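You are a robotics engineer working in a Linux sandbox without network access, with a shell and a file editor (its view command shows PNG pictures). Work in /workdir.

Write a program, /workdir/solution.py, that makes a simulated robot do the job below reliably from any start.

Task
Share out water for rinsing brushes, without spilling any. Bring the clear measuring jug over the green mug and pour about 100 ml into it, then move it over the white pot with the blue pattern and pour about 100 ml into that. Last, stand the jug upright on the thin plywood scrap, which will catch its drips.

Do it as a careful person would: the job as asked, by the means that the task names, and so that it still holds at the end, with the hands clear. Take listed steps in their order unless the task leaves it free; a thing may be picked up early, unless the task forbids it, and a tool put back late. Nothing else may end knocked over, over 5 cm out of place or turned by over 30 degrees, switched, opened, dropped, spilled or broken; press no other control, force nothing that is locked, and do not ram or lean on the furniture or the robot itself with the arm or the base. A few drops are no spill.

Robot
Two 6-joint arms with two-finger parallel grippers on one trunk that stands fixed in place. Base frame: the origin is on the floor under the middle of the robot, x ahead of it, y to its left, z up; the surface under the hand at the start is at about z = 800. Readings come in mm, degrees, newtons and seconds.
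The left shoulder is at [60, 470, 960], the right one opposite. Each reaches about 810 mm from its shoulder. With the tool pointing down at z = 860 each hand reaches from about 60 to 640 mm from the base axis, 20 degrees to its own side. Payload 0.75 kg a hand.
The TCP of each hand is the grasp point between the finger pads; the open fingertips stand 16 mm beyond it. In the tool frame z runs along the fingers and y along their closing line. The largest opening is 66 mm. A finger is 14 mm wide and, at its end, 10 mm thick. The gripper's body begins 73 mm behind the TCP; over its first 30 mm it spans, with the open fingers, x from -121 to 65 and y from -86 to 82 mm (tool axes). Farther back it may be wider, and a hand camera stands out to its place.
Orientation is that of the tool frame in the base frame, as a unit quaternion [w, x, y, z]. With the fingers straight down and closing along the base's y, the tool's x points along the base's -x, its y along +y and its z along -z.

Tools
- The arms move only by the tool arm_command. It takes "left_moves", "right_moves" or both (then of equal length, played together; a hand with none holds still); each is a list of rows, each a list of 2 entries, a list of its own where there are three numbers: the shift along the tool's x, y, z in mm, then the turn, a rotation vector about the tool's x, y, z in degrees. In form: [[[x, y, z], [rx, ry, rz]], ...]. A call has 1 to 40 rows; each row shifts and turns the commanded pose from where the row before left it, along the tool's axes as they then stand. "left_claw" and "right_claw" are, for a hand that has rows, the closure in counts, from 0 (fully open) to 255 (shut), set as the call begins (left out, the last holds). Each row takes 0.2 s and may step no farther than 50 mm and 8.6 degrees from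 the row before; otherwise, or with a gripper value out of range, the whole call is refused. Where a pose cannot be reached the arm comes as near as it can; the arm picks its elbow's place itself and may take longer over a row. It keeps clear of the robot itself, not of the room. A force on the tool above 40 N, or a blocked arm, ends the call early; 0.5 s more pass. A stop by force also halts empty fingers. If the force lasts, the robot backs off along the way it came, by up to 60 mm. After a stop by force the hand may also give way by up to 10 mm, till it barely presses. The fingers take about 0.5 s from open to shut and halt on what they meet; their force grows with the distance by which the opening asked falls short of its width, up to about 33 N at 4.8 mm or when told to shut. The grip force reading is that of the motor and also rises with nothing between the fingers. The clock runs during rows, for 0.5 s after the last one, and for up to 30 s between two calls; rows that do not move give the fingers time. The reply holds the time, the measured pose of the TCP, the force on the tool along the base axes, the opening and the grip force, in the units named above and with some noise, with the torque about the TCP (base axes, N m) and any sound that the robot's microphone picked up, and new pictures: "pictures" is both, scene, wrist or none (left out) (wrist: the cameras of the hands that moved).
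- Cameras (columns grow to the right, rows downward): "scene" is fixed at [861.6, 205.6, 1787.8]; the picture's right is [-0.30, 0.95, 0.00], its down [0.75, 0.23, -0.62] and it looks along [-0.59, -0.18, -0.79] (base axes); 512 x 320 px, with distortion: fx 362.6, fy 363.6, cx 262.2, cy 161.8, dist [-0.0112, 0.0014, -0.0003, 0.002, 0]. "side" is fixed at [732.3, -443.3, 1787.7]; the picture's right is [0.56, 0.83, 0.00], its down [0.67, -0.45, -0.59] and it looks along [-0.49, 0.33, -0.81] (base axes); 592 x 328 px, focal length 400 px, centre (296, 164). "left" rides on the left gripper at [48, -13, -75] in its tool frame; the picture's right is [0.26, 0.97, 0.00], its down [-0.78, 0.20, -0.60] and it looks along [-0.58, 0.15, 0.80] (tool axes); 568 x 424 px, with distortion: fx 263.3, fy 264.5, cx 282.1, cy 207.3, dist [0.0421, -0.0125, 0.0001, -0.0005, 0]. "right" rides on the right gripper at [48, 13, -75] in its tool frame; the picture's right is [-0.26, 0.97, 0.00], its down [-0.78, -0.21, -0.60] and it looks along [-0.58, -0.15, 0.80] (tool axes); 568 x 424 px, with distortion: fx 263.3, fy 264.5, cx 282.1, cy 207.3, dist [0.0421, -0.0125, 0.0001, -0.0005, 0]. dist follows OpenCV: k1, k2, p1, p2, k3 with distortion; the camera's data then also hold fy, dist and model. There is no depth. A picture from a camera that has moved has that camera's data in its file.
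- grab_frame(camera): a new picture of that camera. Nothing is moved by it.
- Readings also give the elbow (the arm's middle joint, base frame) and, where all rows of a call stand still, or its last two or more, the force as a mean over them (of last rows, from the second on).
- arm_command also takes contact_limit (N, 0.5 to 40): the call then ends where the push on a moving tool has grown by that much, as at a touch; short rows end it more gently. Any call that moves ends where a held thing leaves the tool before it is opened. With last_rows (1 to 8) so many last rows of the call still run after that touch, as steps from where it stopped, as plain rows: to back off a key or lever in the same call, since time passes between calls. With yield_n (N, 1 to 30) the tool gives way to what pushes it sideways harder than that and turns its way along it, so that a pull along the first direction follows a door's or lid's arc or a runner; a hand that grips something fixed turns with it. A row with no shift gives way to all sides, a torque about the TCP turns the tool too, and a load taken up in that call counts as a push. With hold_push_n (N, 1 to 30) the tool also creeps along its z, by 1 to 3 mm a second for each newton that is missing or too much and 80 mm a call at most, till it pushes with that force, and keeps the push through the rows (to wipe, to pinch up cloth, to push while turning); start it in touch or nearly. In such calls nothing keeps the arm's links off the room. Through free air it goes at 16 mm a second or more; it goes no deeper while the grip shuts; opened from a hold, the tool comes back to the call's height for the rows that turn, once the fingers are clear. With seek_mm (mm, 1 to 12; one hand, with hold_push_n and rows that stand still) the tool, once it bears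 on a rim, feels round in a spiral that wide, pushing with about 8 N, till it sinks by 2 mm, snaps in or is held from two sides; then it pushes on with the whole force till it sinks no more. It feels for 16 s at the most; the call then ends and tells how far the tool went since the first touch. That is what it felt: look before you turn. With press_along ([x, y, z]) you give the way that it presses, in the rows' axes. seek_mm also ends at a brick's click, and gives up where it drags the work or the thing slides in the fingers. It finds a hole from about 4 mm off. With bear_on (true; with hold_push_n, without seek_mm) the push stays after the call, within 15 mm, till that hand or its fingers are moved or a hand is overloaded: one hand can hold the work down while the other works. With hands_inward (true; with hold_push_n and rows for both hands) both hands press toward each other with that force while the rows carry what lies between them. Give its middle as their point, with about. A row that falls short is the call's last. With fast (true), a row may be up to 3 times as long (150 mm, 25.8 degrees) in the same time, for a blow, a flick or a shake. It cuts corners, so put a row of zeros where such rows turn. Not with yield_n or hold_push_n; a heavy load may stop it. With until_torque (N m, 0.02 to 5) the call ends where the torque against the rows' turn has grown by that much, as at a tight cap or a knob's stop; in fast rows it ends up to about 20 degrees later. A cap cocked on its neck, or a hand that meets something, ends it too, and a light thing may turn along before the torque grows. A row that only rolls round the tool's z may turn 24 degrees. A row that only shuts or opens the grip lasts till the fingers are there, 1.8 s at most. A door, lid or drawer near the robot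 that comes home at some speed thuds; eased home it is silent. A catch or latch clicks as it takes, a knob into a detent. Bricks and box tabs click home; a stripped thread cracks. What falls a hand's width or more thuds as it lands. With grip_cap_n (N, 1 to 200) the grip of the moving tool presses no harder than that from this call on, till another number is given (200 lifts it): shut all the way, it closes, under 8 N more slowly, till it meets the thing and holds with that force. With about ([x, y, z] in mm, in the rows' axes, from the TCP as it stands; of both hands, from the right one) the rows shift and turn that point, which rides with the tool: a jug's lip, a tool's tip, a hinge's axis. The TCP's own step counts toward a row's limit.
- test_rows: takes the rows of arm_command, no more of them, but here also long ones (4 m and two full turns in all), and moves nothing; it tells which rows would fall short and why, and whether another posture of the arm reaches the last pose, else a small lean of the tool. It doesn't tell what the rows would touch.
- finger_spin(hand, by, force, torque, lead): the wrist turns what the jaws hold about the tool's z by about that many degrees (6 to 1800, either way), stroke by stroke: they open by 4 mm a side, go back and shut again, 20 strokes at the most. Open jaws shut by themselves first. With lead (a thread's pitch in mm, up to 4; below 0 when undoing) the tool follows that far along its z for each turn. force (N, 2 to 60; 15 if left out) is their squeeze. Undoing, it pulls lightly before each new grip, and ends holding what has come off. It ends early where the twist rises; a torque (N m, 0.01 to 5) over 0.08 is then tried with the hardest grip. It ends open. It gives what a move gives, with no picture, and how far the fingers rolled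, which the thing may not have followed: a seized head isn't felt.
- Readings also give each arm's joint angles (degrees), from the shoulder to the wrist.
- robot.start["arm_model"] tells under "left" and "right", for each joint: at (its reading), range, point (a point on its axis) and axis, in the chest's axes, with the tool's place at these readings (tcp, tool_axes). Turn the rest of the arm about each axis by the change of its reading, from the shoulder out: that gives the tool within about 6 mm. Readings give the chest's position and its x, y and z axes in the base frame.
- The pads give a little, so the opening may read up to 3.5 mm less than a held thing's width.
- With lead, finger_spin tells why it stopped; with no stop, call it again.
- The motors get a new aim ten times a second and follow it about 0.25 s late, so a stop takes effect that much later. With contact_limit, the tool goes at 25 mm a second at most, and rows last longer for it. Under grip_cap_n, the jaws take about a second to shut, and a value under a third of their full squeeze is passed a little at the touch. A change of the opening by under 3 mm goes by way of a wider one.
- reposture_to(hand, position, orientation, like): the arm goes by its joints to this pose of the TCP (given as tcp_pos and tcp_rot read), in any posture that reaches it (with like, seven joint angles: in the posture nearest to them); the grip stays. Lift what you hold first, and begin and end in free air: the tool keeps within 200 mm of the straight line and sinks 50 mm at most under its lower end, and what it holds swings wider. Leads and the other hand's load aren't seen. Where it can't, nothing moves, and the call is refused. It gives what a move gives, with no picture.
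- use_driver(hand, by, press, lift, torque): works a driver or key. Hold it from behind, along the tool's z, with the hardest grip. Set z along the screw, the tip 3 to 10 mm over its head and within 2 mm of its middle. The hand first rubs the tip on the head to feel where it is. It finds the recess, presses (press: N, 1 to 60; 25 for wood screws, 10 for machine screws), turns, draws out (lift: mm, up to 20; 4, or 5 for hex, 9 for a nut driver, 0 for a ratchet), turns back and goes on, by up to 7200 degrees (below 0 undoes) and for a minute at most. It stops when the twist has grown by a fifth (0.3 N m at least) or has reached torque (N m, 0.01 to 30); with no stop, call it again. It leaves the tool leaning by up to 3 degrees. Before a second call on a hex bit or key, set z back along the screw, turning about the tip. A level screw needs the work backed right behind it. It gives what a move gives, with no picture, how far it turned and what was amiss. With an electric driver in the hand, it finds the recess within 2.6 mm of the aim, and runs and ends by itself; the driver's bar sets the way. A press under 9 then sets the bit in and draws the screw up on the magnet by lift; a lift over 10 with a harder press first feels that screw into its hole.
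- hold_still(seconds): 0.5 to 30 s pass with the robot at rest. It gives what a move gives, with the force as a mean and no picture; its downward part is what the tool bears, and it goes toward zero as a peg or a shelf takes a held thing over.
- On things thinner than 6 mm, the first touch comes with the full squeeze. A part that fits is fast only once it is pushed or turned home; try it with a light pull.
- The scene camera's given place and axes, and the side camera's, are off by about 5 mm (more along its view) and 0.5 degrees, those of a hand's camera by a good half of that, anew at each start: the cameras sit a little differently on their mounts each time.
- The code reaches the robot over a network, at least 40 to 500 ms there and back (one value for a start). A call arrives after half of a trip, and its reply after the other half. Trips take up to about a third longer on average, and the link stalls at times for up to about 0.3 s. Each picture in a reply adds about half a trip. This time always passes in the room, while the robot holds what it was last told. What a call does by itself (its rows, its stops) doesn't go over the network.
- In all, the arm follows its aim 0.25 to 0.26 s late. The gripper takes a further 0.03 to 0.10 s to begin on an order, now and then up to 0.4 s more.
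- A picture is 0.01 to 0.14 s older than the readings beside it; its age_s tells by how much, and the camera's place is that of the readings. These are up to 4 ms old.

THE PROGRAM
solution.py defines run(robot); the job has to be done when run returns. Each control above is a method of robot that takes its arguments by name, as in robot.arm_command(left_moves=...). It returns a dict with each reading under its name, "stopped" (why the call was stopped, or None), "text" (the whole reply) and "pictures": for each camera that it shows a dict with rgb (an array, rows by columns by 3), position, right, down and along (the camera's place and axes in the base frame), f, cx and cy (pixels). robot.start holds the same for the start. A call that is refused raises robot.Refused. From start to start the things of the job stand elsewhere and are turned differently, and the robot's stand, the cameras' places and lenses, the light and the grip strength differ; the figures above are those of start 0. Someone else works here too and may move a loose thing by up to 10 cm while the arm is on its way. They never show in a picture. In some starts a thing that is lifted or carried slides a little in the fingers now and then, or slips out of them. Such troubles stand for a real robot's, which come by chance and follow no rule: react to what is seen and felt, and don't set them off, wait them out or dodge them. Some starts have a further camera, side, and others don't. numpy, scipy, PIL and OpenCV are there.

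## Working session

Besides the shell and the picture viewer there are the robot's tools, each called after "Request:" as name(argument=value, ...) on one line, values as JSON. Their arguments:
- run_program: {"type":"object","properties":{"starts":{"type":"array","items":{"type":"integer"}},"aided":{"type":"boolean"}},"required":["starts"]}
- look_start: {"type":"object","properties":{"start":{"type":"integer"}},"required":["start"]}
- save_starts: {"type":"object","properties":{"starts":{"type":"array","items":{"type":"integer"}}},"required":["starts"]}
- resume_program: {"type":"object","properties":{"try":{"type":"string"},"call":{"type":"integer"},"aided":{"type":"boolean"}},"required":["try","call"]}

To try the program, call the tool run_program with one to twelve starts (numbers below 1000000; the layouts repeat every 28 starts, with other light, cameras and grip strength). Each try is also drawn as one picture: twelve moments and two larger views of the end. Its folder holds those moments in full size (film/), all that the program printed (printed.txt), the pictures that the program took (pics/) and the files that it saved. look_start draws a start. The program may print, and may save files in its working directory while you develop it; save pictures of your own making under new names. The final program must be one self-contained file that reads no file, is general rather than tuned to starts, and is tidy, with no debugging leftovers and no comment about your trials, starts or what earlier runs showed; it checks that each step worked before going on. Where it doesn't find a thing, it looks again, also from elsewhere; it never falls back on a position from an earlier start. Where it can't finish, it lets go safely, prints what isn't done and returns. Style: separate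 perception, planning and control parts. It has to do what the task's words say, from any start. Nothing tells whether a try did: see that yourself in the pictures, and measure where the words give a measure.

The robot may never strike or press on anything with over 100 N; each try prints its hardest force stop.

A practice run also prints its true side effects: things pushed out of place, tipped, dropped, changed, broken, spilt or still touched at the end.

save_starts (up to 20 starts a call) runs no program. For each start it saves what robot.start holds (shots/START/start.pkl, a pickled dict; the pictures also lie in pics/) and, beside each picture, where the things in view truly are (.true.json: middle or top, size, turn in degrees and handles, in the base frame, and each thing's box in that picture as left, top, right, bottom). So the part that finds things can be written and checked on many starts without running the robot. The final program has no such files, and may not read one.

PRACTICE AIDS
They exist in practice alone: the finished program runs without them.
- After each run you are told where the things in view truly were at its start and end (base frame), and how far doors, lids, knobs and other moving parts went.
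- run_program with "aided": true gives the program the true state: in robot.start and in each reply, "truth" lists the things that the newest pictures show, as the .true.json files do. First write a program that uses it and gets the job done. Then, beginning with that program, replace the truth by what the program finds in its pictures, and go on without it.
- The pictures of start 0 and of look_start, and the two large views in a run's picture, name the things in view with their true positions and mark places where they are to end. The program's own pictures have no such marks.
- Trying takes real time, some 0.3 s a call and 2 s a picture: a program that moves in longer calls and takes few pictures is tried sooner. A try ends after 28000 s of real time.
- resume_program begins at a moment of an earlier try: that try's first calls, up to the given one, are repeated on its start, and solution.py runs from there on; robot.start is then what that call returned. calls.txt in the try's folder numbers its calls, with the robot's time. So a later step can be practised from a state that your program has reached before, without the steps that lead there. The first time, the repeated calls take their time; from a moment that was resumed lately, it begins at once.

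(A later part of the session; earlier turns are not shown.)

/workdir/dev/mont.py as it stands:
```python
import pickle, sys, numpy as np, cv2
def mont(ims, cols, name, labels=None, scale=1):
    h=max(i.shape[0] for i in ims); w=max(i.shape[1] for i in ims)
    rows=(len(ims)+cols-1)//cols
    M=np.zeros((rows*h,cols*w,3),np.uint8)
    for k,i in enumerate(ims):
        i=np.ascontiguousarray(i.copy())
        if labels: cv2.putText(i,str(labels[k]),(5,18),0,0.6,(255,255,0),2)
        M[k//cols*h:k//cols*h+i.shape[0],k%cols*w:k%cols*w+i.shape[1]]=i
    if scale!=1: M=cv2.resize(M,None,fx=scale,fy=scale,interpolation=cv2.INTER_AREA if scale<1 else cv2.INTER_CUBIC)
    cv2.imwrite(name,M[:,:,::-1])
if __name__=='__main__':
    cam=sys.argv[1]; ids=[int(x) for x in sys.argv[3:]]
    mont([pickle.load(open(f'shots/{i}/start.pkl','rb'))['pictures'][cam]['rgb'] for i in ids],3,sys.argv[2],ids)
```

```bash
cd /workdir/src; sed -n 1,280p i_job.py
```

```text
# =============================================================================
# The job
# =============================================================================

class Job:
    """Finds the things, then plans and does one step at a time, checking each."""

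    TILES = list(itertools.product(range(240, 661, 60), range(-620, 450, 60)))
    PORTION, NEAR_ENOUGH = 100.0, 13.0
    AGREEMENT = 13.0        # ml within which two opinions on the water confirm each other
    MOST_STEPS, MOST_TROUBLES = 40, 10

    def __init__(self, robot):
        self.belief = Belief()
        self.eyes = Eyes(self.belief)
        self.planner = Planner(self.belief)
        self.arms = Arms(robot, self.belief)
        self.fixed = [name for name in ("scene", "side") if name in robot.start["pictures"]]
        self.unseen = list(EDGES)       # things that still have to be found and seen from close by
        self.waiting = ["mug", "pot"]
        self.poured = dict.fromkeys(self.waiting, 0.0)
        self.volume = None              # of the water in the jug
        self.gauged = False             # whether that was seen since the jug was last tipped
        self.hold = None
        self.spots = []                 # where the jug has stood
        self.failures = Counter()
        self.finished = False

    # --- moving and looking -----------------------------------------------------------

    def free_hands(self, name="jug"):
        """The hands that hold nothing, the one nearer to the thing first."""
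        b = self.belief
        place = b.pose(name)[:3, 3] if name in b.anchor else np.zeros(3)
        return sorted((hand for hand in HANDS if hand != b.holder), key=lambda hand: math.dist(place, SHOULDER[hand]))

    def go(self, hand, posture):
        """Take the empty hand to a posture. False if no clear way is found."""
        if np.abs(self.belief.joints[hand] - posture).max() < 3:
            return True
        pieces = self.planner.route(hand, posture)
        for piece in pieces or ():
            self.arms.travel(hand, piece)
        return pieces is not None

    def rest(self, hand):
        """Draw a hand back out of the way, unless it has the jug."""
        if hand != self.belief.holder and not self.go(hand, REST):
            raise Trouble(f"there is no clear way to draw back the {hand} arm")

    def snap(self, camera):
        data = self.arms.photograph(camera)
        return self.eyes.picture(camera, data, self.arms.read.get(camera))

    def glance(self, cameras, names):
        """Take in a picture from each camera. Returns the names of the things seen."""
        return {name for camera in cameras for name in self.eyes.observe(self.snap(camera), names)}

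    def post(self, hand, names, goal, work=None, level=None):
        """Move an empty hand to a new, good place for seeing things. False if there is none.

        `work` are postures that the other arm is about to take; the view is chosen for the last.
        """
        b = self.belief
        if work is None:
            self.rest(OTHER[hand])
        if b.opening[hand] < FULL_OPENING - 3:
            self.arms.fingers(hand, FULL_OPENING)
        postures = self.planner.views(self.eyes.samples[hand], names, goal, work, level)
        return any(self.go(hand, q) for q in postures[:6])

    def look(self, hand, name, goal):
        """Whether a hand's camera, from a new place, sees a standing thing."""
        return self.post(hand, [name], goal) and name in self.glance([hand], [name])

    def inspect(self, name):
        """Whether a close look shows the thing, and which way the jug's handle points."""
        b, hands = self.belief, self.free_hands(name)
        near, far, misses = hands[0], hands[-1], 0
        for hand in (near, near, far, near, far):
            if not self.look(hand, name, lambda x: b.pose(name, x)):
                misses += 1
            elif name != "jug" or name not in b.unturned:
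                return True
            if misses > 2:
                break
        return False

    def overviews(self):
        """Sets of pictures of the table: from the fixed cameras, then from a hand above each part."""
        for hand in HANDS:
            self.rest(hand)
        yield [self.snap(camera) for camera in self.fixed]
        for hand, y in itertools.product(self.free_hands(), (0, 180, -180, 360, -360)):
            self.rest(OTHER[hand])
            postures = self.planner.viewpoints(self.eyes.samples[hand], (430, y, TABLE_Z), (65, 80), (450,),
                                               self.planner.other_arm(hand))
            if any(self.go(hand, q) for q in postures[:6]):
                yield [self.snap(hand)]

    def find(self, name):
        """Search the table for a thing that is not where it was believed to be."""
        for pictures in self.overviews():
            for stand in self.eyes.candidates(name, pictures, self.TILES)[:2]:
                saved = self.belief.snapshot()
                self.eyes.adopt(name, stand, 20)
                if self.inspect(name):
                    return
                self.belief.restore(saved)
        raise Lost(f"the {name} was not found standing on the table")

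    def survey(self):
        """Get a first idea of where the things stand."""
        first = [self.snap(hand) for hand in HANDS]
        pictures = next(self.overviews())
        self.belief.overview = pictures[0], self.belief.camera(pictures[0])
        for name in EDGES:
            for stand in self.eyes.candidates(name, pictures, self.TILES)[:1]:
                self.eyes.adopt(name, stand, 20)
        for picture in pictures + first:
            self.eyes.observe(picture)

    def has_moved(self, name, before, distance):
        b = self.belief
        return name == "jug" and name in b.unturned or math.dist(b.pose(name)[:2, 3], before[:2, 3]) > distance

    def doubt_thing(self, name, why):
        """Have a thing looked for again, and end the present step."""
        self.unseen.append(name)
        raise Trouble(why)

    # --- picking the jug up -------------------------------------------------------------

    def sight_jug(self, hold):
        """Look with the hand that is to grasp until its way to the jug is known well."""
        b, before = self.belief, self.belief.pose("jug")
        for _ in range(5):
            posture = self.planner.way_in(hold, b.pose("jug"))[-1]
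            if self.has_moved("jug", before, 25) or np.isnan(posture).any():
                return False

            def goal(x):
                return inverse(b.tool(hold.hand, posture, x)) @ b.pose("jug", x) @ hold.tool

            if self.look(hold.hand, "jug", goal) and b.doubt(goal) < 2.4:
                return not self.has_moved("jug", before, 25)
        self.doubt_thing("jug", "the jug could not be seen well enough to grasp it")

    def draw_near(self, hold):
        """Bring the open hand before the jug, by stages. False if the jug has been moved meanwhile."""
        b, planner, hand = self.belief, self.planner, hold.hand
        stand = b.pose("jug")
        self.arms.fingers(hand, hold.opening)
        if np.isinf(planner.stand_cost(hold, stand[None])[0]):
            raise Trouble("the jug cannot be reached that way")
        way_in = planner.way_in(hold, stand)
        descent = planner.climb(hand, way_in[0])[::-1]
        for posture in descent[0], descent[-1]:
            if not self.go(hand, posture):
                raise Trouble("there is no clear way to the jug")
            seen = "jug" in self.glance([*self.fixed, hand], ["jug"])
            if not seen and self.post(OTHER[hand], ["jug"], lambda x: b.pose("jug", x), np.vstack([descent, way_in])):
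                seen = "jug" in self.glance([OTHER[hand]], ["jug"])
            if not seen:
                self.doubt_thing("jug", "the jug was not seen before the hand")
            if self.has_moved("jug", stand, 9):
                return False
        return True

    def pick_up(self, hold):
        b, arms, planner, hand = self.belief, self.arms, self.planner, hold.hand
        if not (self.sight_jug(hold) and self.draw_near(hold)):
            return
        self.rest(OTHER[hand])
        stand = b.pose("jug")
        way_in = planner.way_in(hold, stand)
        try:
            arms.follow(hand, way_in[:3], Arms.SLOW)
            arms.follow(hand, way_in[2:], Arms.SLOW, free=False)
            arms.settle(hand)
            if arms.miss(hand) > 8 or not hold.widths[0] < arms.fingers(hand, 0) < hold.widths[1]:
                self.doubt_thing("jug", "the fingers did not close on the jug as they should")
        except Trouble:
            self.let_go(hold)
            raise

        if all(math.dist(stand[:2, 3], spot) > 20 for spot in self.spots):
            self.spots.append(tuple(stand[:2, 3]))
        self.hold = hold
        b.take(hand, replace(hold, tool=inverse(stand) @ b.tool(hand)).grip)
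        arms.bear(hand, self.weight())
        arms.follow(hand, usable_part(planner.way_up(self.held(), stand)), Arms.SLOW)
        self.see_held()

    def weight(self):
        return 1.4 + self.volume / 102

    def held(self):
        """The present Hold as it is measured. After too long a slide it is not fit to pour with."""
        tool = inverse(self.belief.grip())
        slide = to_twist(inverse(self.hold.tool) @ tool)
        firm = tool[2, 3] < self.hold.tool[2, 3] + 19 and slide[5] > -8 and abs(slide[1]) < 12
        return replace(self.hold, tool=tool, droop=0, pours=self.hold.pours and firm)

    def has_slipped_out(self):
        return self.hold and self.belief.opening[self.hold.hand] < self.hold.widths[0] / 2

    def check_grip(self):
        if self.has_slipped_out():
            raise Trouble("the jug has left the fingers")

    def let_go(self, hold):
        """Open the fingers and draw them straight back."""
        b, hand = self.belief, hold.hand
        self.arms.fingers(hand, hold.opening)
        back = b.tool(hand, self.arms.aim[hand]) @ shift(0, 0, np.linspace(0, -APPROACH, 4))
        self.arms.follow(hand, usable_part(b.solve(hand, back, hold.wrist)), Arms.SLOW, free=False)

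    # --- carrying and watching ----------------------------------------------------------

    def carry(self, goals):
        """Carry the jug to the first of these postures that has a clear way. Returns its index."""
        hand = self.hold.hand
        if len(goals) and np.abs(goals[0] - self.belief.joints[hand]).max() < 5:
            return 0
        self.rest(OTHER[hand])
        for index, goal in enumerate(goals):
            path = self.planner.carry_route(hand, goal)
            if path is not None:
                self.arms.follow(hand, path, Arms.CAREFUL)
                self.check_grip()
                return index
        raise Trouble("there is no clear way to carry the jug")

    def watch(self, name, work):
        """Post the free hand to see the held jug and a thing during the `work`."""
        b = self.belief
        b.loosen(1)
        self.post(OTHER[b.holder], ["jug", name], lambda x: inverse(b.pose(name, x)) @ b.pose("jug", x), work)

    def see_held(self, *names):
        """Look at the held jug and these things with all cameras that can. Returns what was seen."""
        self.check_grip()
        return self.eyes.observe_held([self.snap(camera) for camera in (OTHER[self.hold.hand], *self.fixed)], names)

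    def arrive(self, work, name, *others):
        """See the jug and the thing it was brought to, from elsewhere if need be."""
        seen = set()
        for _ in range(3):
            self.watch(name, work)
            seen |= self.see_held(name, *others)
            if {"jug", name} <= seen:
                return
        if name not in seen:
            self.doubt_thing(name, f"the {name} was not seen beside the jug")
        raise Trouble(f"the jug was not seen beside the {name}")

    # --- measuring the water ------------------------------------------------------------------

    def water_pictures(self):
        """Close pictures of the upright jug from a free hand, each from a new place."""
        b, hand = self.belief, self.free_hands()[0]
        if self.hold:
            if math.dist(b.tool(hand)[:3, 3], b.pose("jug")[:3, 3]) < 300:
                yield self.snap(hand)
            self.carry(self.planner.stations(self.held()))
        for _ in range(5):
            if self.post(hand, ["jug"], lambda x: b.pose("jug", x), level=level_of_volume(self.volume or 300)):
                yield self.snap(hand)

    def gauge(self):
        """Collect opinions on the water in the jug until two agree. Its last tilt gives the first."""
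        opinions = [] if self.volume is None else [self.volume]
        for picture in self.water_pictures():
            self.check_grip()
            seen = self.eyes.observe_held([picture]) if self.hold else self.eyes.observe(picture, ["jug"])
            volume = self.eyes.water_volume(picture) if "jug" in seen else None
            if volume is not None:
```

```bash
cd /workdir/src; sed -n 281,540p i_job.py
```

```text
                opinions.append(volume)
                if np.diff(sorted(opinions)).min(initial=np.inf) < self.AGREEMENT:
                    break
        if not opinions:
            self.doubt_thing("jug", "the water in the jug could not be seen")
        self.account(float(np.median(opinions)))
        self.gauged = True

    def account(self, volume):
        """Book what has left the jug to the vessel whose turn it is."""
        if self.volume is not None:
            self.poured[self.waiting[0]] += self.volume - volume
        self.volume = volume

    # --- pouring ----------------------------------------------------------------------------

    def tip(self, target, bearing, first, last, speed):
        """Tip the jug from one tilt to another, its lip staying over the target."""
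        hold, tilts = self.held(), np.linspace(first, last, 2 + int(abs(last - first) / 3))
        path = self.planner.pour_postures(hold, target, bearing, tilts)
        if not (joint_margin(path) > 0).all():
            raise Trouble(f"the jug cannot be tipped over the {target} from here")
        self.arms.follow(hold.hand, path, speed)

    def take_aim(self, target, bearing, tilt):
        """Make sure that the lip of the tipped jug is where it should be."""
        b, place = self.belief, self.belief.pose(target)
        for allowed in (6, 6, 9, RIMS[target][0] / 3):
            seen = self.see_held(target)
            if "jug" not in seen or self.has_moved(target, place, 12) or not self.held().pours:
                break
            lips = apply(np.array([b.pose("jug"), *self.planner.pour_poses(target, bearing, [tilt])]), LIP[None])
            if np.linalg.norm(lips[0] - lips[1]) < allowed:
                return
            self.tip(target, bearing, tilt, tilt, Arms.SLOW)
            self.arms.settle(self.hold.hand)
        raise Trouble(f"the jug's lip was not seen over the {target}")

    def upright(self, way):
        """Bring the tipped jug upright, back along the postures `way`."""
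        b, hand = self.belief, self.hold.hand
        for last_try in (False, False, True):
            back = way[lean(b.tool(hand, way[:, None]) @ b.grip())[:, 0] < lean(b.pose("jug")) - 3][::-1]
            try:
                return self.arms.follow(hand, np.vstack([self.arms.aim[hand], back, way[0]]), Arms.CAREFUL)
            except Trouble:
                if last_try or self.has_slipped_out():
                    raise

    def pour(self, target, bearing, offset):
        """Pour what the target still lacks, creeping up on the tilt for it. Returns the tilt reached.

        `offset` is how much more tilt than its shape suggests the jug has been seen to need.
        """
        b, hand, before = self.belief, self.hold.hand, self.volume
        way = usable_part(self.planner.pour_postures(self.held(), target, bearing, np.arange(0, 81, 4)))
        keep = before - (self.PORTION - self.poured[target])
        brink, full = tilt_for_volume(before) - 6, tilt_for_volume(keep) + offset
        try:
            self.tip(target, bearing, 0, brink, Arms.CAREFUL)
            self.take_aim(target, bearing, brink)
            self.tip(target, bearing, brink, brink + 4, Arms.SLOW)
            self.account(keep)
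            self.gauged, reached = False, 0.0
            for first, last in itertools.pairwise((brink + 4, full - 1, full)):
                self.tip(target, bearing, first, last, Arms.GENTLE)
                self.arms.wait(3.0)
                seen = self.see_held(target)
                reached = max(reached, float(lean(b.pose("jug"))))
                if reached > full - 0.4 or "jug" not in seen:
                    break
            self.account(min(before, capacity(reached - offset)))
            self.tip(target, bearing, last, min(brink, last - 8), Arms.CAREFUL)
            self.arms.wait(1.0)
        finally:
            self.upright(way)
        self.arms.bear(hand, self.weight())
        self.arms.wait(1.0)
        return reached

    def has_enough(self, target):
        return self.poured[target] > self.PORTION - self.NEAR_ENOUGH or self.volume < self.NEAR_ENOUGH

    def serve(self, target):
        """Bring the jug over the target and pour, topping up until the jug has given a portion."""
        b, planner, place = self.belief, self.planner, self.belief.pose(target)
        bearings = np.arange(0, 360, 10)
        costs = planner.pour_costs(self.held(), target, bearings)
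        bearings = bearings[np.argsort(costs)[:min(8, np.isfinite(costs).sum())]]
        works = planner.pour_postures(self.held(), target, bearings, POUR_TILTS)
        choice = self.carry(works[:, 0])
        bearing, work = bearings[choice], works[choice, [0, 2, 4, 6, 10, 8]]
        self.arrive(work, target)
        watcher = OTHER[self.hold.hand]
        post, offset = b.joints[watcher], 0.0
        for _ in range(4):
            if self.has_moved(target, place, 15) or not self.held().pours:
                return
            if np.isinf(planner.pour_costs(self.held(), target, [bearing])[0]):
                raise Trouble(f"the jug cannot be tipped over the {target} as it is held now")
            reached = self.pour(target, bearing, offset)
            self.gauge()
            if self.has_enough(target):
                return
            offset = reached - tilt_for_volume(self.volume)
            self.carry(work[:1])
            self.go(watcher, post)
            if target not in self.see_held(target):
                self.arrive(work, target)
        raise Trouble(f"the {target} has not had its portion")

    # --- standing the jug -----------------------------------------------------------------------

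    def set_down(self, stand):
        """Carry the jug over a stand, make sure of the place, lower it and let go."""
        b, planner = self.belief, self.planner
        places = {name: b.pose(name) for name in ("mug", "pot", "plywood")}
        way_up = usable_part(planner.way_up(self.held(), stand))
        self.carry(way_up[:1:-1])
        on_board = stand[2, 3] > TABLE_Z + 1
        beside = "plywood" if on_board else min(places, key=lambda name: math.dist(places[name][:2, 3], stand[:2, 3]))
        self.arrive(np.vstack([planner.way_in(self.held(), stand)[:1], way_up[::-2], way_up[2]]), beside, *places)
        if any(self.has_moved(name, place, 15) for name, place in places.items()):
            return
        if on_board:
            stand = shift(*(b.pose("plywood") - places["plywood"])[:2, 3], 0) @ stand
        self.lower(stand, beside)

    def lower(self, stand, beside):
        """Lower the jug to just over its stand, look at how it hangs, then stand it and let go."""
        b, arms, planner, hand = self.belief, self.arms, self.planner, self.hold.hand
        if np.isinf(planner.stand_cost(self.held(), stand[None])[0]):
            raise Trouble("the jug cannot be stood there as it is held now")
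        arms.follow(hand, planner.way_down(self.held(), stand, 25), Arms.SLOW)
        self.see_held(beside)
        hold = self.held()
        arms.follow(hand, planner.way_down(hold, stand, 10), Arms.GENTLE)
        arms.settle(hand)
        arms.follow(hand, planner.way_down(hold, stand, -2), Arms.GENTLE, free=False)
        arms.bear(hand, 0)
        if b.pose("jug")[2, 3] > stand[2, 3] + 10:
            raise Trouble("the jug did not come down to its stand")
        b.release(stand[2, 3], 5)
        self.hold = None
        self.unseen.append("jug")
        self.let_go(hold)

    def on_plywood(self):
        b = self.belief
        place = (inverse(b.pose("plywood")) @ b.pose("jug"))[:2, 3]
        return (np.abs(place) < np.array(PLYWOOD_SIZE[:2]) / 2 - JUG_FOOT + 10).all()

    # --- the whole ----------------------------------------------------------------------------------

    def step(self):
        """Do the next thing: look for what is in doubt, measure the water, or move the jug."""
        b = self.belief
        if b.overview is None:
            self.survey()
        if not self.hold and "jug" in b.unturned and "jug" not in self.unseen:
            self.unseen.append("jug")
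        while self.unseen:
            if self.hold:
                self.carry(self.planner.stations(self.held()))
            if self.unseen[0] not in b.anchor or not self.inspect(self.unseen[0]):
                self.find(self.unseen[0])
            self.unseen.pop(0)
        if not self.gauged:
            return self.gauge()
        if self.waiting and self.has_enough(self.waiting[0]):
            self.waiting.pop(0)
        if not self.hold and not self.waiting and self.on_plywood():
            self.finished = True
        else:
            self.move_jug()

    def move_jug(self):
        """Plan the rest of the job afresh and do its first move."""
        held = self.hold and self.held()

        def penalty(hold, move):
            return 3 * self.failures[self.hold if hold is held else hold, move]

        leg = self.planner.next_leg(self.waiting, self.spots or [tuple(self.belief.pose("jug")[:2, 3])], held, penalty)
        if leg is None:
            raise Lost("the arms cannot reach what is left of the job")
        attempt = self.hold or leg.hold, "jug" if not held else leg.targets[0] if leg.targets else leg.place
        try:
            if not held:
                self.pick_up(leg.hold)
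            elif leg.targets:
                self.serve(leg.targets[0])
            else:
                self.set_down(leg.stand)
        except Trouble:
            self.failures[attempt] += 1
            raise

    def forget_jug_if_lost(self):
        if self.has_slipped_out():
            self.belief.drop()
            self.arms.load[self.hold.hand] = 0.0
            self.hold = None
            self.unseen.append("jug")

    def work(self):
        troubles = 0
        for _ in range(self.MOST_STEPS):
            try:
                self.step()
            except Trouble as trouble:
                troubles += 1
                if troubles > self.MOST_TROUBLES:
                    raise Lost(trouble) from trouble
                print(f"Trying again, because {trouble}.")
                self.forget_jug_if_lost()
            if self.finished:
                return
        raise Lost("the job takes too many steps")

    def withdraw(self):
        """Stand the jug somewhere safe if it is still held, and draw both hands back."""
        self.forget_jug_if_lost()
        for stand in self.planner.refuges(self.held(), self.spots)[:40:5] if self.hold else ():
            with contextlib.suppress(Trouble):
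                if self.hold:
                    self.carry(usable_part(self.planner.way_up(self.held(), stand))[:1:-1])
                    self.lower(stand, "plywood")
        for hand in 2 * HANDS:
            with contextlib.suppress(Trouble):
                self.rest(hand)

    def report(self):
        for target, amount in self.poured.items():
            enough = amount > self.PORTION - self.NEAR_ENOUGH
            print(f"The {target} has had about {amount:.0f} ml" + ("." if enough else ": not done."))
        if self.finished:
            print("The jug stands on the plywood.")
        else:
            print("Not done: standing the jug on the plywood" + ("; it is still held." if self.hold else "."))


def run(robot):
    job = Job(robot)
    try:
        job.work()
    except Lost as reason:
        print(f"Stopping, because {reason}.")
    job.withdraw()
    job.report()
```

```bash
cd /workdir; ls runs/023_start64 runs/023_start64/film; cat runs/023_start64/printed.txt; cut -c1-220 runs/023_start64/trace.txt
```

```text
runs/023_start64:
calls.pkl
calls.txt
film
film.png
pics
printed.txt
shots.pkl
solution.py
trace.txt

runs/023_start64/film:
00_0s.png
01_65s.png
02_123s.png
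03_167s.png
04_256s.png
05_315s.png
06_386s.png
07_467s.png
08_537s.png
09_587s.png
10_675s.png
11_727s.png
Trying again, because the left arm was stopped: stopped in row 11 (left hand): the force on the tool passed its limit at 40 N (the readings are from after the stop); the commanded pose is now the measured one.
Trying again, because the left arm was stopped: stopped in row 6 (left hand): the force on the tool passed its limit at 40 N (the readings are from after the stop); the commanded pose is now the measured one.
The mug has had about 93 ml.
The pot has had about 102 ml.
The jug stands on the plywood.
DBG t 727.0 calls 274 cpu 166
   3 t=    2 survey() [29s]
   7           obs scene mug:0.83/88 plywood:0.91/70 pot:0.99/71 jug:0.98/86
   8           obs side mug:0.88/97 plywood:0.93/70 pot:0.98/64 jug:0.91/87
   3           obs left mug:0.75/75 plywood:0.86/70
   4           obs right pot:0.91/43 jug:0.92/43
   9 t=   11 inspect(mug) -> True [1s]
   9 t=   11   post(left,[mug],f) -> True [1s]
  10           obs left mug:0.81/94 plywood:0.84/68
  11 t=   46 inspect(plywood) -> True [1s]
  11 t=   46   post(left,[plywood],f) -> True [0s]
  12           obs left plywood:0.81/70
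  13 t=   51 inspect(pot) -> True [1s]
  13 t=   51   post(right,[pot],f) -> True [1s]
  15           obs right pot:0.97/46
  16 t=   60 inspect(jug) -> True [2s]
  16 t=   60   post(right,[jug],f) -> True [0s]
  17           obs right plywood:0.89/36 pot:0.91/23 jug:0.87/159
  18 t=   65 gauge() [7s] vol=304 poured={'mug': 0, 'pot': 0}
  18 t=   65   post(right,[jug],f) -> True [1s]
  19           obs right plywood:0.86/70 jug:0.94/141
  19           water 284
  20 t=   76   post(right,[jug],f) -> True [1s]
  21           obs right mug:0.93/96 plywood:0.8/41 jug:0.74/155
  21           water 308
  22 t=   83   post(right,[jug],f) -> True [1s]
  23           obs right mug:0.86/96 plywood:0.83/35 jug:0.83/157
  23           water 304
  24 t=   88 next_leg([mug,pot],[[454.0,-91.5]],None,f) -> Leg(lHw-1#1,['mug'],[420, -85, 800, -15],spot) [2s]
  24 t=   88 pick_up(lHw-1#1) !! Trouble: the left arm was stopped: stopped in row 11 (left hand): the force on the tool passed its limit at 40 N (the readings are from after the stop); the commanded pose is now the meas
  24 t=   88   sight_jug(lHw-1#1) -> True [4s]
  24 t=   88     post(left,[jug],f) -> True [1s]
  26             obs left jug:0.72/129
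  27 t=  102     post(left,[jug],f) -> True [0s]
  29             obs left jug:0.72/152
  30 t=  111   draw_near(lHw-1#1) -> True [3s]
  36             obs scene mug:0.79/89 plywood:0.93/70 pot:0.99/71 jug:0.9/123
  37             obs side mug:0.88/97 plywood:0.95/55 pot:0.96/64 jug:1.0/118
  38             obs left  MISSED jug
  41             obs scene mug:0.81/89 plywood:0.93/70 pot:0.99/71 jug:0.92/123
  42             obs side mug:0.89/97 plywood:0.84/61 pot:0.96/64 jug:1.0/118
  43             obs left jug:0.59/47
  50 t=  146 next_leg([mug,pot],[[453.0,-90.2]],lHw-1#held,f) -> Leg(lHw-1#held,['mug'],[420, -85, 800, -15],spot) [2s]
  50 t=  146 serve(mug) !! Trouble: the left arm was stopped: stopped in row 6 (left hand): the force on the tool passed its limit at 40 N (the readings are from after the stop); the commanded pose is now the measured on
  50 t=  146   carry(a(8, 6)) !! Trouble: the left arm was stopped: stopped in row 6 (left hand): the force on the tool passed its limit at 40 N (the readings are from after the stop); the commanded pose is now the measu
  52 t=  151 next_leg([mug,pot],[[453.0,-90.2]],lHw-1#held,f) -> Leg(lHw-1#held,[],[420, -85, 800, -15],spot) [3s]
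  52 t=  151 set_down([420, -85, 800, -15]) [7s]
  52 t=  151   carry(a(6, 6)) -> 0 [0s]
  53 t=  160   arrive(a(6, 6),plywood,mug,pot,plywood) [5s]
  53 t=  160     post(right,[jug,plywood],f,a(6, 6)) -> True [2s]
  54             obs right mug:1.0/75 plywood:0.93/70 jug:0.83/94 MISSED pot
  55             obs scene mug:0.8/89 plywood:0.91/58 pot:0.98/71 jug:0.82/100
  56             obs side mug:0.84/97 plywood:0.89/45 pot:0.96/64 jug:0.91/110 | lean 2.6 true 2 err [-1, 1, 0] slid [0, 1, 3, 0, 0, -1]
  57 t=  167   lower([420, -85, 800, -15],plywood) [2s]
  58             obs right plywood:0.84/70 jug:0.79/123
  59             obs scene mug:0.8/89 plywood:0.85/40 pot:0.98/71 jug:0.91/108
  60             obs side mug:0.88/97 pot:0.96/64 jug:0.92/111 MISSED plywood | lean 0.4 true 1 err [0, 1, 0] slid [0, 0, 0, -1, -1, 0]
  67 t=  188     let_go(lHw-1#held) [0s]
  69 t=  194 inspect(jug) -> True [2s]
  69 t=  194   post(right,[jug],f) -> True [1s]
  74           obs right mug:0.97/36 plywood:0.83/70 jug:0.77/142
  75 t=  210 next_leg([mug,pot],[[453.0,-90.2]],None,f) -> Leg(lHw1#5,['mug'],[420, -130, 800, -15],spot) [2s]
  75 t=  210 pick_up(lHw1#5) [6s] slide=[-2, -5, 12, -19, -1, -6] w=12.6
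  75 t=  210   sight_jug(lHw1#5) -> True [1s]
  75 t=  210     post(left,[jug],f) -> True [1s]
  78             obs left pot:0.81/40 jug:0.84/158
  79 t=  226   draw_near(lHw1#5) -> True [3s]
  81             obs scene mug:0.8/89 plywood:0.98/41 pot:0.98/71 jug:0.94/113
  82             obs side mug:0.88/97 plywood:0.98/44 pot:0.96/64 jug:0.92/119
  83             obs left pot:0.91/29 MISSED jug
  86             obs scene mug:0.79/89 plywood:1.0/27 pot:0.99/71 jug:0.94/118
  87             obs side mug:0.85/97 pot:0.96/64 jug:0.92/119
  88             obs left jug:0.61/50
  94           obs right pot:0.94/47 jug:0.0/0
  95           obs scene mug:0.78/88 plywood:0.89/57 pot:0.99/71 jug:0.91/89
  96           obs side mug:0.87/97 plywood:1.0/42 pot:0.96/64 jug:0.9/108 | lean 10.1 true 10 err [1, -1, 8] slid [-1, -5, 9, -17, -2, -6]
  97 t=  256 next_leg([mug,pot],[[453.0,-90.2],[418.1,-88.2]],lHw1#held-nopour,f) -> Leg(lHw1#held-nopour,[],[420, -130, 800, -15],spot) [2s]
  97 t=  256 set_down([420, -130, 800, -15]) [6s]
  97 t=  256   carry(a(6, 6)) -> 0 [0s]
  98 t=  265   arrive(a(6, 6),pot,mug,pot,plywood) [4s]
  98 t=  265     post(right,[jug,pot],f,a(6, 6)) -> True [1s]
  99             obs right pot:0.89/37 jug:0.91/57 MISSED mug plywood
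 100             obs scene mug:0.76/89 plywood:0.92/66 pot:0.98/71 jug:0.84/92
 101             obs side mug:0.86/97 plywood:1.0/43 pot:0.95/53 jug:0.83/109 | lean 0.1 true 1 err [0, 1, 2] slid [2, -1, 1, -6, 2, -1]
 102 t=  271   lower([420, -130, 800, -15],pot) [3s]
 103             obs right mug:0.71/58 pot:0.89/37 jug:0.85/102
 104             obs scene mug:0.76/89 plywood:0.84/43 pot:0.98/71 jug:0.94/98
 105             obs side mug:0.87/97 pot:0.95/53 jug:0.97/117 | lean 1.8 true 2 err [-1, 1, 0] slid [-3, -1, 0, -1, 2, -3]
 109 t=  290     let_go(lHw1#held-nopour) [0s]
 111 t=  296 inspect(jug) -> True [1s]
 111 t=  296   post(right,[jug],f) -> True [1s]
 114           obs right mug:1.0/38 plywood:0.83/30 pot:0.89/19 jug:0.85/151
 115 t=  308 next_leg([mug,pot],[[453.0,-90.2],[418.1,-88.2]],None,f) -> Leg(lHw1#5,['mug'],[420, -130, 800, -15],spot) [2s]
 115 t=  308 pick_up(lHw1#5) [6s] slide=[0, 0, 6, -1, 0, 2] w=10.7
 115 t=  308   sight_jug(lHw1#5) -> True [2s]
 115 t=  308     post(left,[jug],f) -> True [1s]
 118             obs left pot:0.72/26 jug:0.76/146
 119 t=  323   draw_near(lHw1#5) -> True [3s]
 121             obs scene mug:0.78/88 plywood:0.89/46 pot:0.98/70 jug:0.94/107
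 122             obs side mug:0.87/97 plywood:1.0/33 pot:0.98/64 jug:0.88/118
 123             obs left pot:0.91/32 MISSED jug
 126             obs scene mug:0.76/88 plywood:0.94/32 pot:0.98/70 jug:0.95/119
 127             obs side mug:0.88/97 pot:0.98/64 jug:0.86/117
 128             obs left jug:0.69/45
 134           obs right pot:0.94/48 jug:0.0/0
 135           obs scene mug:0.77/88 plywood:0.91/65 pot:0.99/71 jug:0.85/96
 136           obs side mug:0.87/97 plywood:1.0/36 pot:0.98/64 jug:0.91/107 | lean 3.1 true 3 err [-3, 0, 0] slid [0, 0, 3, -1, 0, 1]
 137 t=  356 next_leg([mug,pot],[[453.0,-90.2],[418.1,-88.2],[421.4,-130.7]],lHw1#held,f) -> Leg(lHw1#held,['mug'],[420, -40, 800, -15],spot) [2s]
 137 t=  356 serve(mug) [14s] slide=[2, 1, 4, -4, -1, -1] w=9.5
 137 t=  356   carry(a(5, 6)) -> 0 [0s]
 138 t=  365   arrive(a(6, 6),mug) [2s]
 138 t=  365     post(right,[jug,mug],f,a(6, 6)) -> True [1s]
 139             obs right mug:0.82/96 plywood:0.8/30 jug:0.88/149
 140             obs scene mug:0.76/88 plywood:0.77/70 pot:0.95/34 jug:0.76/107
 141             obs side mug:0.9/62 pot:0.96/63 jug:0.9/106 | lean 3.3 true 3 err [-2, -1, 0] slid [3, -1, 4, -4, 0, -2]
 142 t=  372   pour(mug,350,0.0) -> 64.2 [7s] vol=208 poured={'mug': 96, 'pot': 0}
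 142 t=  372     tip(mug,350,0,52.1,[22,4.0]) [0s]
 143 t=  378     take_aim(mug,350,52.1) [4s] slide=[3, 0, 4, -5, -1, 0] w=9.5
 143               obs right mug:0.79/95 plywood:0.86/28 jug:0.86/158
 144               obs scene mug:0.73/88 plywood:0.67/70 pot:0.96/35 jug:0.61/87
 145               obs side mug:0.9/62 pot:0.96/63 jug:0.83/91 | lean 46.4 true 46 err [-2, 0, 0] slid [0, 1, -6, 0, -1, -1]
 146 t=  379       tip(mug,350,52.1,52.1,[8,1.8]) [0s]
 147               obs right mug:0.77/95 plywood:0.86/28 jug:0.83/155
 148               obs scene mug:0.76/88 plywood:0.7/70 pot:0.96/34 jug:0.63/76
 149               obs side mug:0.9/58 pot:0.96/63 jug:0.84/97 | lean 51.4 true 51 err [-1, -1, -1] slid [0, 0, 0, -1, -1, 0]
 150 t=  385     tip(mug,350,52.1,56.1,[8,1.8]) [0s]
 151 t=  389     tip(mug,350,56.1,63.4,[3,0.7]) [0s]
 153             obs right mug:0.77/96 plywood:0.83/29 jug:0.84/155
 154             obs scene mug:0.75/88 plywood:0.75/65 pot:0.96/35 jug:0.55/73
 155             obs side mug:0.84/58 pot:0.96/64 jug:0.9/97 | lean 63.1 true 63 err [-1, -1, -1] slid [0, 0, 0, 0, 0, 0]
 156 t=  398     tip(mug,350,63.4,64.4,[3,0.7]) [0s]
 158             obs right mug:0.82/96 plywood:0.83/29 jug:0.87/155
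 159             obs scene mug:0.75/88 plywood:0.75/65 pot:0.96/35 jug:0.58/73
 160             obs side mug:0.88/58 pot:0.96/64 jug:0.88/95 | lean 64.2 true 64 err [-2, -2, 0] slid [0, 0, 0, 0, 0, 0]
 161 t=  406     tip(mug,350,64.4,52.1,[22,4.0]) [0s]
 163 t=  413     upright(a(21, 6)) [0s]
 166 t=  421   gauge() [4s] vol=211 poured={'mug': 93, 'pot': 0}
 166 t=  421     carry(a(14, 6)) -> 0 [0s]
 168 t=  430     post(right,[jug],f) -> True [1s]
 169             obs right plywood:0.8/44 jug:0.78/121 | lean 0.5 true 1 err [-1, -2, 0] slid [0, 0, 0, 0, 1, -1]
 169             water 214
 170 t=  436 next_leg([pot],[[453.0,-90.2],[418.1,-88.2],[421.4,-130.7]],lHw1#held,f) -> Leg(lHw1#held,[],[453, -90, 800, -15],spot) [2s]
 170 t=  436 set_down([453, -90, 800, -15]) [7s]
 170 t=  436   carry(a(6, 6)) -> 0 [0s]
 172 t=  451   arrive(a(6, 6),plywood,mug,pot,plywood) [5s]
 172 t=  451     post(right,[jug,plywood],f,a(6, 6)) -> True [2s]
 173             obs right mug:0.76/41 plywood:0.86/70 jug:0.58/45 MISSED pot
 174             obs scene mug:0.78/88 plywood:0.88/43 pot:0.96/63 jug:0.92/96
 175             obs side mug:0.88/97 plywood:1.0/25 pot:0.96/64 jug:0.94/107 | lean 1.2 true 1 err [-3, -2, 0] slid [0, 1, 1, -1, 2, -1]
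 176 t=  458   lower([453, -90, 800, -15],plywood) [2s]
 177             obs right plywood:0.78/49 jug:0.8/135
 178             obs scene mug:0.77/88 plywood:0.9/31 pot:0.95/62 jug:0.91/95
 179             obs side mug:0.87/97 pot:0.96/64 jug:0.91/106 MISSED plywood | lean 0.4 true 0 err [-3, -1, 0] slid [0, 0, 0, -1, 0, 1]
 183 t=  476     let_go(lHw1#held) [0s]
 185 t=  482 inspect(jug) -> True [2s]
 185 t=  482   post(right,[jug],f) -> True [1s]
 188           obs right mug:0.89/76 plywood:0.78/27 jug:0.91/145
 189 t=  494 next_leg([pot],[[453.0,-90.2],[418.1,-88.2],[421.4,-130.7]],None,f) -> Leg(rHw-1#11,['pot'],[308, 141, 806, 15],plywood) [2s]
 189 t=  494 pick_up(rHw-1#11) [6s] slide=[1, 0, -3, 0, 0, 0] w=9.8
 189 t=  494   sight_jug(rHw-1#11) -> True [2s]
 189 t=  494     post(right,[jug],f) -> True [1s]
 190             obs right mug:0.8/65 jug:0.77/135
 191 t=  502   draw_near(rHw-1#11) -> True [3s]
 195             obs scene mug:0.76/88 plywood:0.93/70 pot:0.96/71 jug:0.93/119
 196             obs side mug:0.86/97 plywood:0.86/70 pot:0.96/64 jug:0.92/116
 197             obs right mug:0.94/54 jug:0.82/38
 200             obs scene mug:0.76/88 plywood:0.93/70 pot:0.94/71 jug:0.93/119
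 201             obs side mug:0.88/97 plywood:0.94/70 pot:0.96/64 jug:0.91/116
 202             obs right mug:0.62/87 plywood:0.89/35 jug:0.7/63
 208           obs left mug:0.68/97 jug:0.0/0
 209           obs scene mug:0.76/88 plywood:0.91/70 pot:0.95/71 jug:0.93/111
 210           obs side mug:0.89/97 plywood:0.73/63 pot:0.96/64 jug:0.9/105 | lean 0.2 true 0 err [-4, 0, -1] slid [0, 0, 0, 0, -1, 0]
 211 t=  537 next_leg([pot],[[453.0,-90.2],[418.1,-88.2],[421.4,-130.7]],rHw-1#held,f) -> Leg(rHw-1#held,['pot'],[308, 141, 806, 15],plywood) [2s]
 211 t=  537 serve(pot) [20s] slide=[2, 1, -3, 0, 1, 0] w=9.6
 211 t=  537   carry(a(8, 6)) -> 0 [0s]
 212 t=  549   arrive(a(6, 6),pot) [5s]
 212 t=  549     post(left,[jug,pot],f,a(6, 6)) -> True [1s]
 216             obs left pot:0.75/43 jug:0.45/50
 217             obs scene mug:0.77/88 pot:0.74/70 jug:0.58/96
 218             obs side mug:0.88/74 plywood:0.75/44 pot:0.96/64 jug:0.94/111 | lean 1.1 true 1 err [-3, 0, 0] slid [0, 1, 0, 1, 1, 0]
 219 t=  563   pour(pot,260,0.0) -> 71.8 [10s] vol=109 poured={'mug': 93, 'pot': 102}
 219 t=  563     tip(pot,260,0,58.0,[22,4.0]) [0s]
 220 t=  572     take_aim(pot,260,58.0) [2s] slide=[1, 0, -2, 0, 0, 0] w=9.5
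 220               obs left pot:0.76/55 jug:0.64/65
 221               obs scene mug:0.78/88 pot:0.77/51 jug:0.59/85
 222               obs side mug:0.89/73 plywood:0.84/70 pot:0.88/63 jug:0.93/83 | lean 57.6 true 58 err [-3, -1, 0] slid [0, 0, 1, -1, 0, 0]
 223 t=  573     tip(pot,260,58.0,62.0,[8,1.8]) [0s]
 224 t=  578     tip(pot,260,62.0,70.7,[3,0.7]) [0s]
 226             obs left pot:0.75/58 jug:0.64/50
 227             obs scene mug:0.78/88 pot:0.81/62 jug:0.57/87
 228             obs side mug:0.88/72 plywood:0.83/70 pot:0.93/60 jug:0.8/89 | lean 70.7 true 71 err [-4, -1, -1] slid [0, 0, 0, 0, 0, 0]
 229 t=  587     tip(pot,260,70.7,71.7,[3,0.7]) [0s]
 231             obs left pot:0.75/64 jug:0.64/58
 232             obs scene mug:0.77/88 pot:0.85/61 jug:0.62/85
 233             obs side mug:0.86/72 plywood:0.8/70 pot:0.92/60 jug:0.79/88 | lean 71.8 true 72 err [-3, -1, -2] slid [0, 0, 0, 0, 1, 0]
 234 t=  596     tip(pot,260,71.7,58.0,[22,4.0]) [0s]
 236 t=  606     upright(a(21, 6)) [0s]
 239 t=  614   gauge() [5s] vol=109 poured={'mug': 93, 'pot': 102}
 239 t=  614     carry(a(14, 6)) -> 0 [0s]
 243 t=  629     post(left,[jug],f) -> True [1s]
 246             obs left jug:0.89/122 | lean 1.0 true 1 err [-3, 0, -1] slid [1, 0, -1, -1, 0, 0]
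 246             water 109
 247 t=  641 next_leg([],[[453.0,-90.2],[418.1,-88.2],[421.4,-130.7]],rHw-1#held,f) -> Leg(rHw-1#held,[],[308, 141, 806, 15],plywood) [2s]
 247 t=  641 set_down([308, 141, 806, 15]) [12s]
 247 t=  641   carry(a(6, 6)) -> 0 [0s]
 252 t=  667   arrive(a(6, 6),plywood,mug,pot,plywood) [7s]
 252 t=  667     post(left,[jug,plywood],f,a(6, 6)) -> True [3s]
 253             obs left mug:0.74/96 plywood:0.83/70 pot:0.82/45 jug:0.84/81
 254             obs scene mug:0.78/88 plywood:0.93/70 pot:0.97/70 jug:0.72/104
 255             obs side mug:0.89/97 plywood:0.89/70 pot:0.96/63 jug:1.0/92 | lean 1.1 true 2 err [-1, 0, -1] slid [1, 0, 0, -2, -1, 0]
 256 t=  675   lower([308, 141, 806, 15],plywood) [6s]
 257             obs left mug:0.75/96 plywood:0.54/70 pot:0.85/53 jug:0.79/159
 258             obs scene mug:0.78/88 plywood:0.89/70 pot:0.97/70 jug:0.69/103
 259             obs side mug:0.9/97 plywood:0.86/63 pot:0.96/64 jug:0.97/93 | lean 1.0 true 1 err [-2, -1, -1] slid [0, -1, 0, 1, 0, 1]
 264 t=  699     let_go(rHw-1#held) [0s]
 266 t=  704 inspect(jug) -> True [2s]
 266 t=  704   post(left,[jug],f) -> True [1s]
 272           obs left mug:0.69/51 plywood:0.79/61 jug:0.56/139
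 273 t=  722 withdraw() [0s]
```

```bash
cd /workdir/dev; cat sc.py r6.py vz.py vs.py lib.py
```

```text
import pickle,sys,numpy as np
np.set_printoptions(suppress=True,linewidth=200,precision=1)
C=pickle.load(open(f'/workdir/runs/{sys.argv[1]}/calls.pkl','rb')); H=sys.argv[4] if len(sys.argv)>4 else 'right'
for i in range(int(sys.argv[2]),min(len(C),int(sys.argv[3]))):
    n,kw,r=C[i]
    rows=kw.get(H+'_moves',[]); m=np.array([[np.linalg.norm(a),np.linalg.norm(b)] for a,b in rows]).reshape(-1,2)
    print(i,n,{k:v for k,v in kw.items() if 'moves' not in k and k not in('position','orientation','like')},len(rows),m.max(0,initial=0),r.get('t'),np.delete(r.get(H+'_joint angles',[0]*7),2),r.get(H+'_tcp_pos'),r.get(H+'_contact_force'),r.get(H+'_grip_width'),r.get('stopped') or '',r.get('refused',''))
from vs import *
R=Run(sys.argv[1]); lo,hi=int(sys.argv[2]),int(sys.argv[3])
for sh in R.S:
    if sh['kind']!='obs' or not lo<=sh['call']<=hi or not sh['state']['holder']: continue
    b,E,p=R.setup(sh,'after'); t=tthing(R.C[sh['call']][2],'jug'); H=b.holder; P=b.pose('jug')
    c=apply(P,np.array([[-14.3,0,72.5]]))[0]
    print(sh['call'],sh['name'],sh['seen'].get('jug'),'lean %.1f'%lean(P),t and (t['tilt'],t['centre']),c.round(),'grip',to_twist(inverse(b.anchor['jug'])@b.grip()).round(1),'joints',b.x[b.slot[H+' joints']].round(1),'w',b.opening[H])
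# vz.py RUN calls... : zoomed crops around the jug, plain and with believed edges (before the update)
from vs import *
R=Run(sys.argv[1]); ims=[]; ims2=[]
for c in sys.argv[2:]:
    key='after' if c.endswith('a') else 'state'; c=int(c.rstrip('a'))
    sh=[x for x in R.S if x['call']==c and x['kind']=='obs'][-1]; b,E,p=R.setup(sh,key)
    d=np.linalg.norm(b.relation(p,'jug')[0][:3,3]); z=max(1,min(5,300/(260*p.focal[0]/d)))
    a=draw(b,p,None,z,330,False); a2=draw(b,p,None,z,330)
    cv2.putText(a,f"{c} {p.name} {d:.0f}",(5,20),0,.6,(0,255,0),2); ims.append(a); ims2.append(a2)
n=4; out=[]
for k in range(0,len(ims),n):
    pad=[0*ims[0]]*(n-len(ims[k:k+n])); out+=ims[k:k+n]+pad+ims2[k:k+n]+pad
grid(out,n)
# vs.py RUN [calls...] : list shots, or draw them with the believed edges
from lib import *
exec(load('a','b','c','d_','e_','f_','g_','h_'))
np.set_printoptions(suppress=True,linewidth=200,precision=1)
class Run:
    def __init__(s,run):
        s.C=pickle.load(open(f'/workdir/runs/{run}/calls.pkl','rb')); s.S=pickle.load(open(f'/workdir/runs/{run}/shots.pkl','rb'))
    def setup(s,sh,key='state'):
        b=Belief(); E=Eyes(b); o=[x for x in s.S if x['name']=='scene'][0]
        o=Picture('scene',s.C[o['call']][2]['pictures']['scene']); b.overview=o,b.camera(o)
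        for k,v in sh[key].items(): setattr(b,k,v.copy() if hasattr(v,'copy') else v)
        r=s.C[sh['call']][2]; n=sh['name']
        if n in HANDS: b.joints[n]=np.delete(np.array(r[n+'_joint angles'],float),2)
        return b,E,E.picture(n,r['pictures'][n],read_pose(r,n) if n in HANDS else None)
def draw(b,p,level=None,z=1,crop=None,dots=True):
    im=cv2.resize(p.rgb[...,::-1],None,fx=z,fy=z,interpolation=cv2.INTER_CUBIC).copy()
    for n in b.anchor:
        pose=b.relation(p,n)[0]
        for col,e in [((0,255,255),None)]+([((255,0,255),water_edges(level,b.pose(n)[2,:3])[::3])] if n=='jug' and level else []):
            v=b.view(p,n,pose,b.pose(n),b.blockers(p,n),e)
            for px,c in zip(v.pixels,v.contrast):
                if dots: cv2.circle(im,tuple(np.rint((px+.5)*z-.5).astype(int).tolist()),0 if z<2 else 1,col if c>.6 else (0,0,255) if e is None else col,-1)
    if crop:
        c=p.project(apply(b.relation(p,'jug')[0],np.array([[0,0,60.]])))[0]*z; im=cv2.getRectSubPix(im,(crop,crop),tuple(c.tolist()))
    return im
def grid(ims,n,path='/workdir/tmp/a.png'):
    h=max(i.shape[0] for i in ims); w=max(i.shape[1] for i in ims); ims=[cv2.copyMakeBorder(i,0,h-i.shape[0],0,w-i.shape[1],0) for i in ims]; ims+=[0*ims[0]]*(-len(ims)%n)
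    cv2.imwrite(path,np.vstack([np.hstack(ims[k:k+n]) for k in range(0,len(ims),n)]))
if __name__=='__main__':
    R=Run(sys.argv[1])
    if len(sys.argv)==2:
        for sh in R.S: print(sh['call'],sh['name'],*((sh['focus'],sh['seen']) if sh['kind']=='obs' else ('LEVEL',sh.get('volume'))))
    else:
        ims=[]
        for c in map(int,sys.argv[2:]):
            sh=[x for x in R.S if x['call']==c][-1]; b,E,p=R.setup(sh,'after' if 'after' in sh else 'state'); im=draw(b,p,sh.get('volume') and level_of_volume(sh['volume']))
            cv2.putText(im,str(c),(5,20),0,.7,(0,255,0),2); ims.append(im)
        grid(ims,2 if len(ims)<5 else 3)
import pickle,sys,glob,json
sys.path.insert(0,'/workdir/dev')
from mont import mont
def load(*names):
    src=''.join(open(f).read() for n in names for f in sorted(glob.glob(f'/workdir/src/{n}*.py')))
    open('/workdir/tmp/_m.py','w').write(src); return compile(src,'/workdir/tmp/_m.py','exec')
NAMES={'jug':'measuring jug','mug':'mug','pot':'flower pot','plywood':'plywood scrap'}
def tthing(t,name):
    t=t['truth'] if isinstance(t,dict) and 'truth' in t else t
    t=t['things'] if isinstance(t,dict) else t
    for x in t:
        if x['name']==NAMES[name]: return x
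def txy(t,name):
    import numpy as np
    x=tthing(t,name)
    if x is None: return None
    off={'jug':14,'mug':19}.get(name,0); a=np.radians(x['yaw'])
    return np.array([x['centre'][0]-off*np.cos(a),x['centre'][1]-off*np.sin(a),x['yaw']+(180 if name=='jug' else 0)])
def runlog(run): return pickle.load(open(f'/workdir/runs/{run}/log.pkl','rb'))
```

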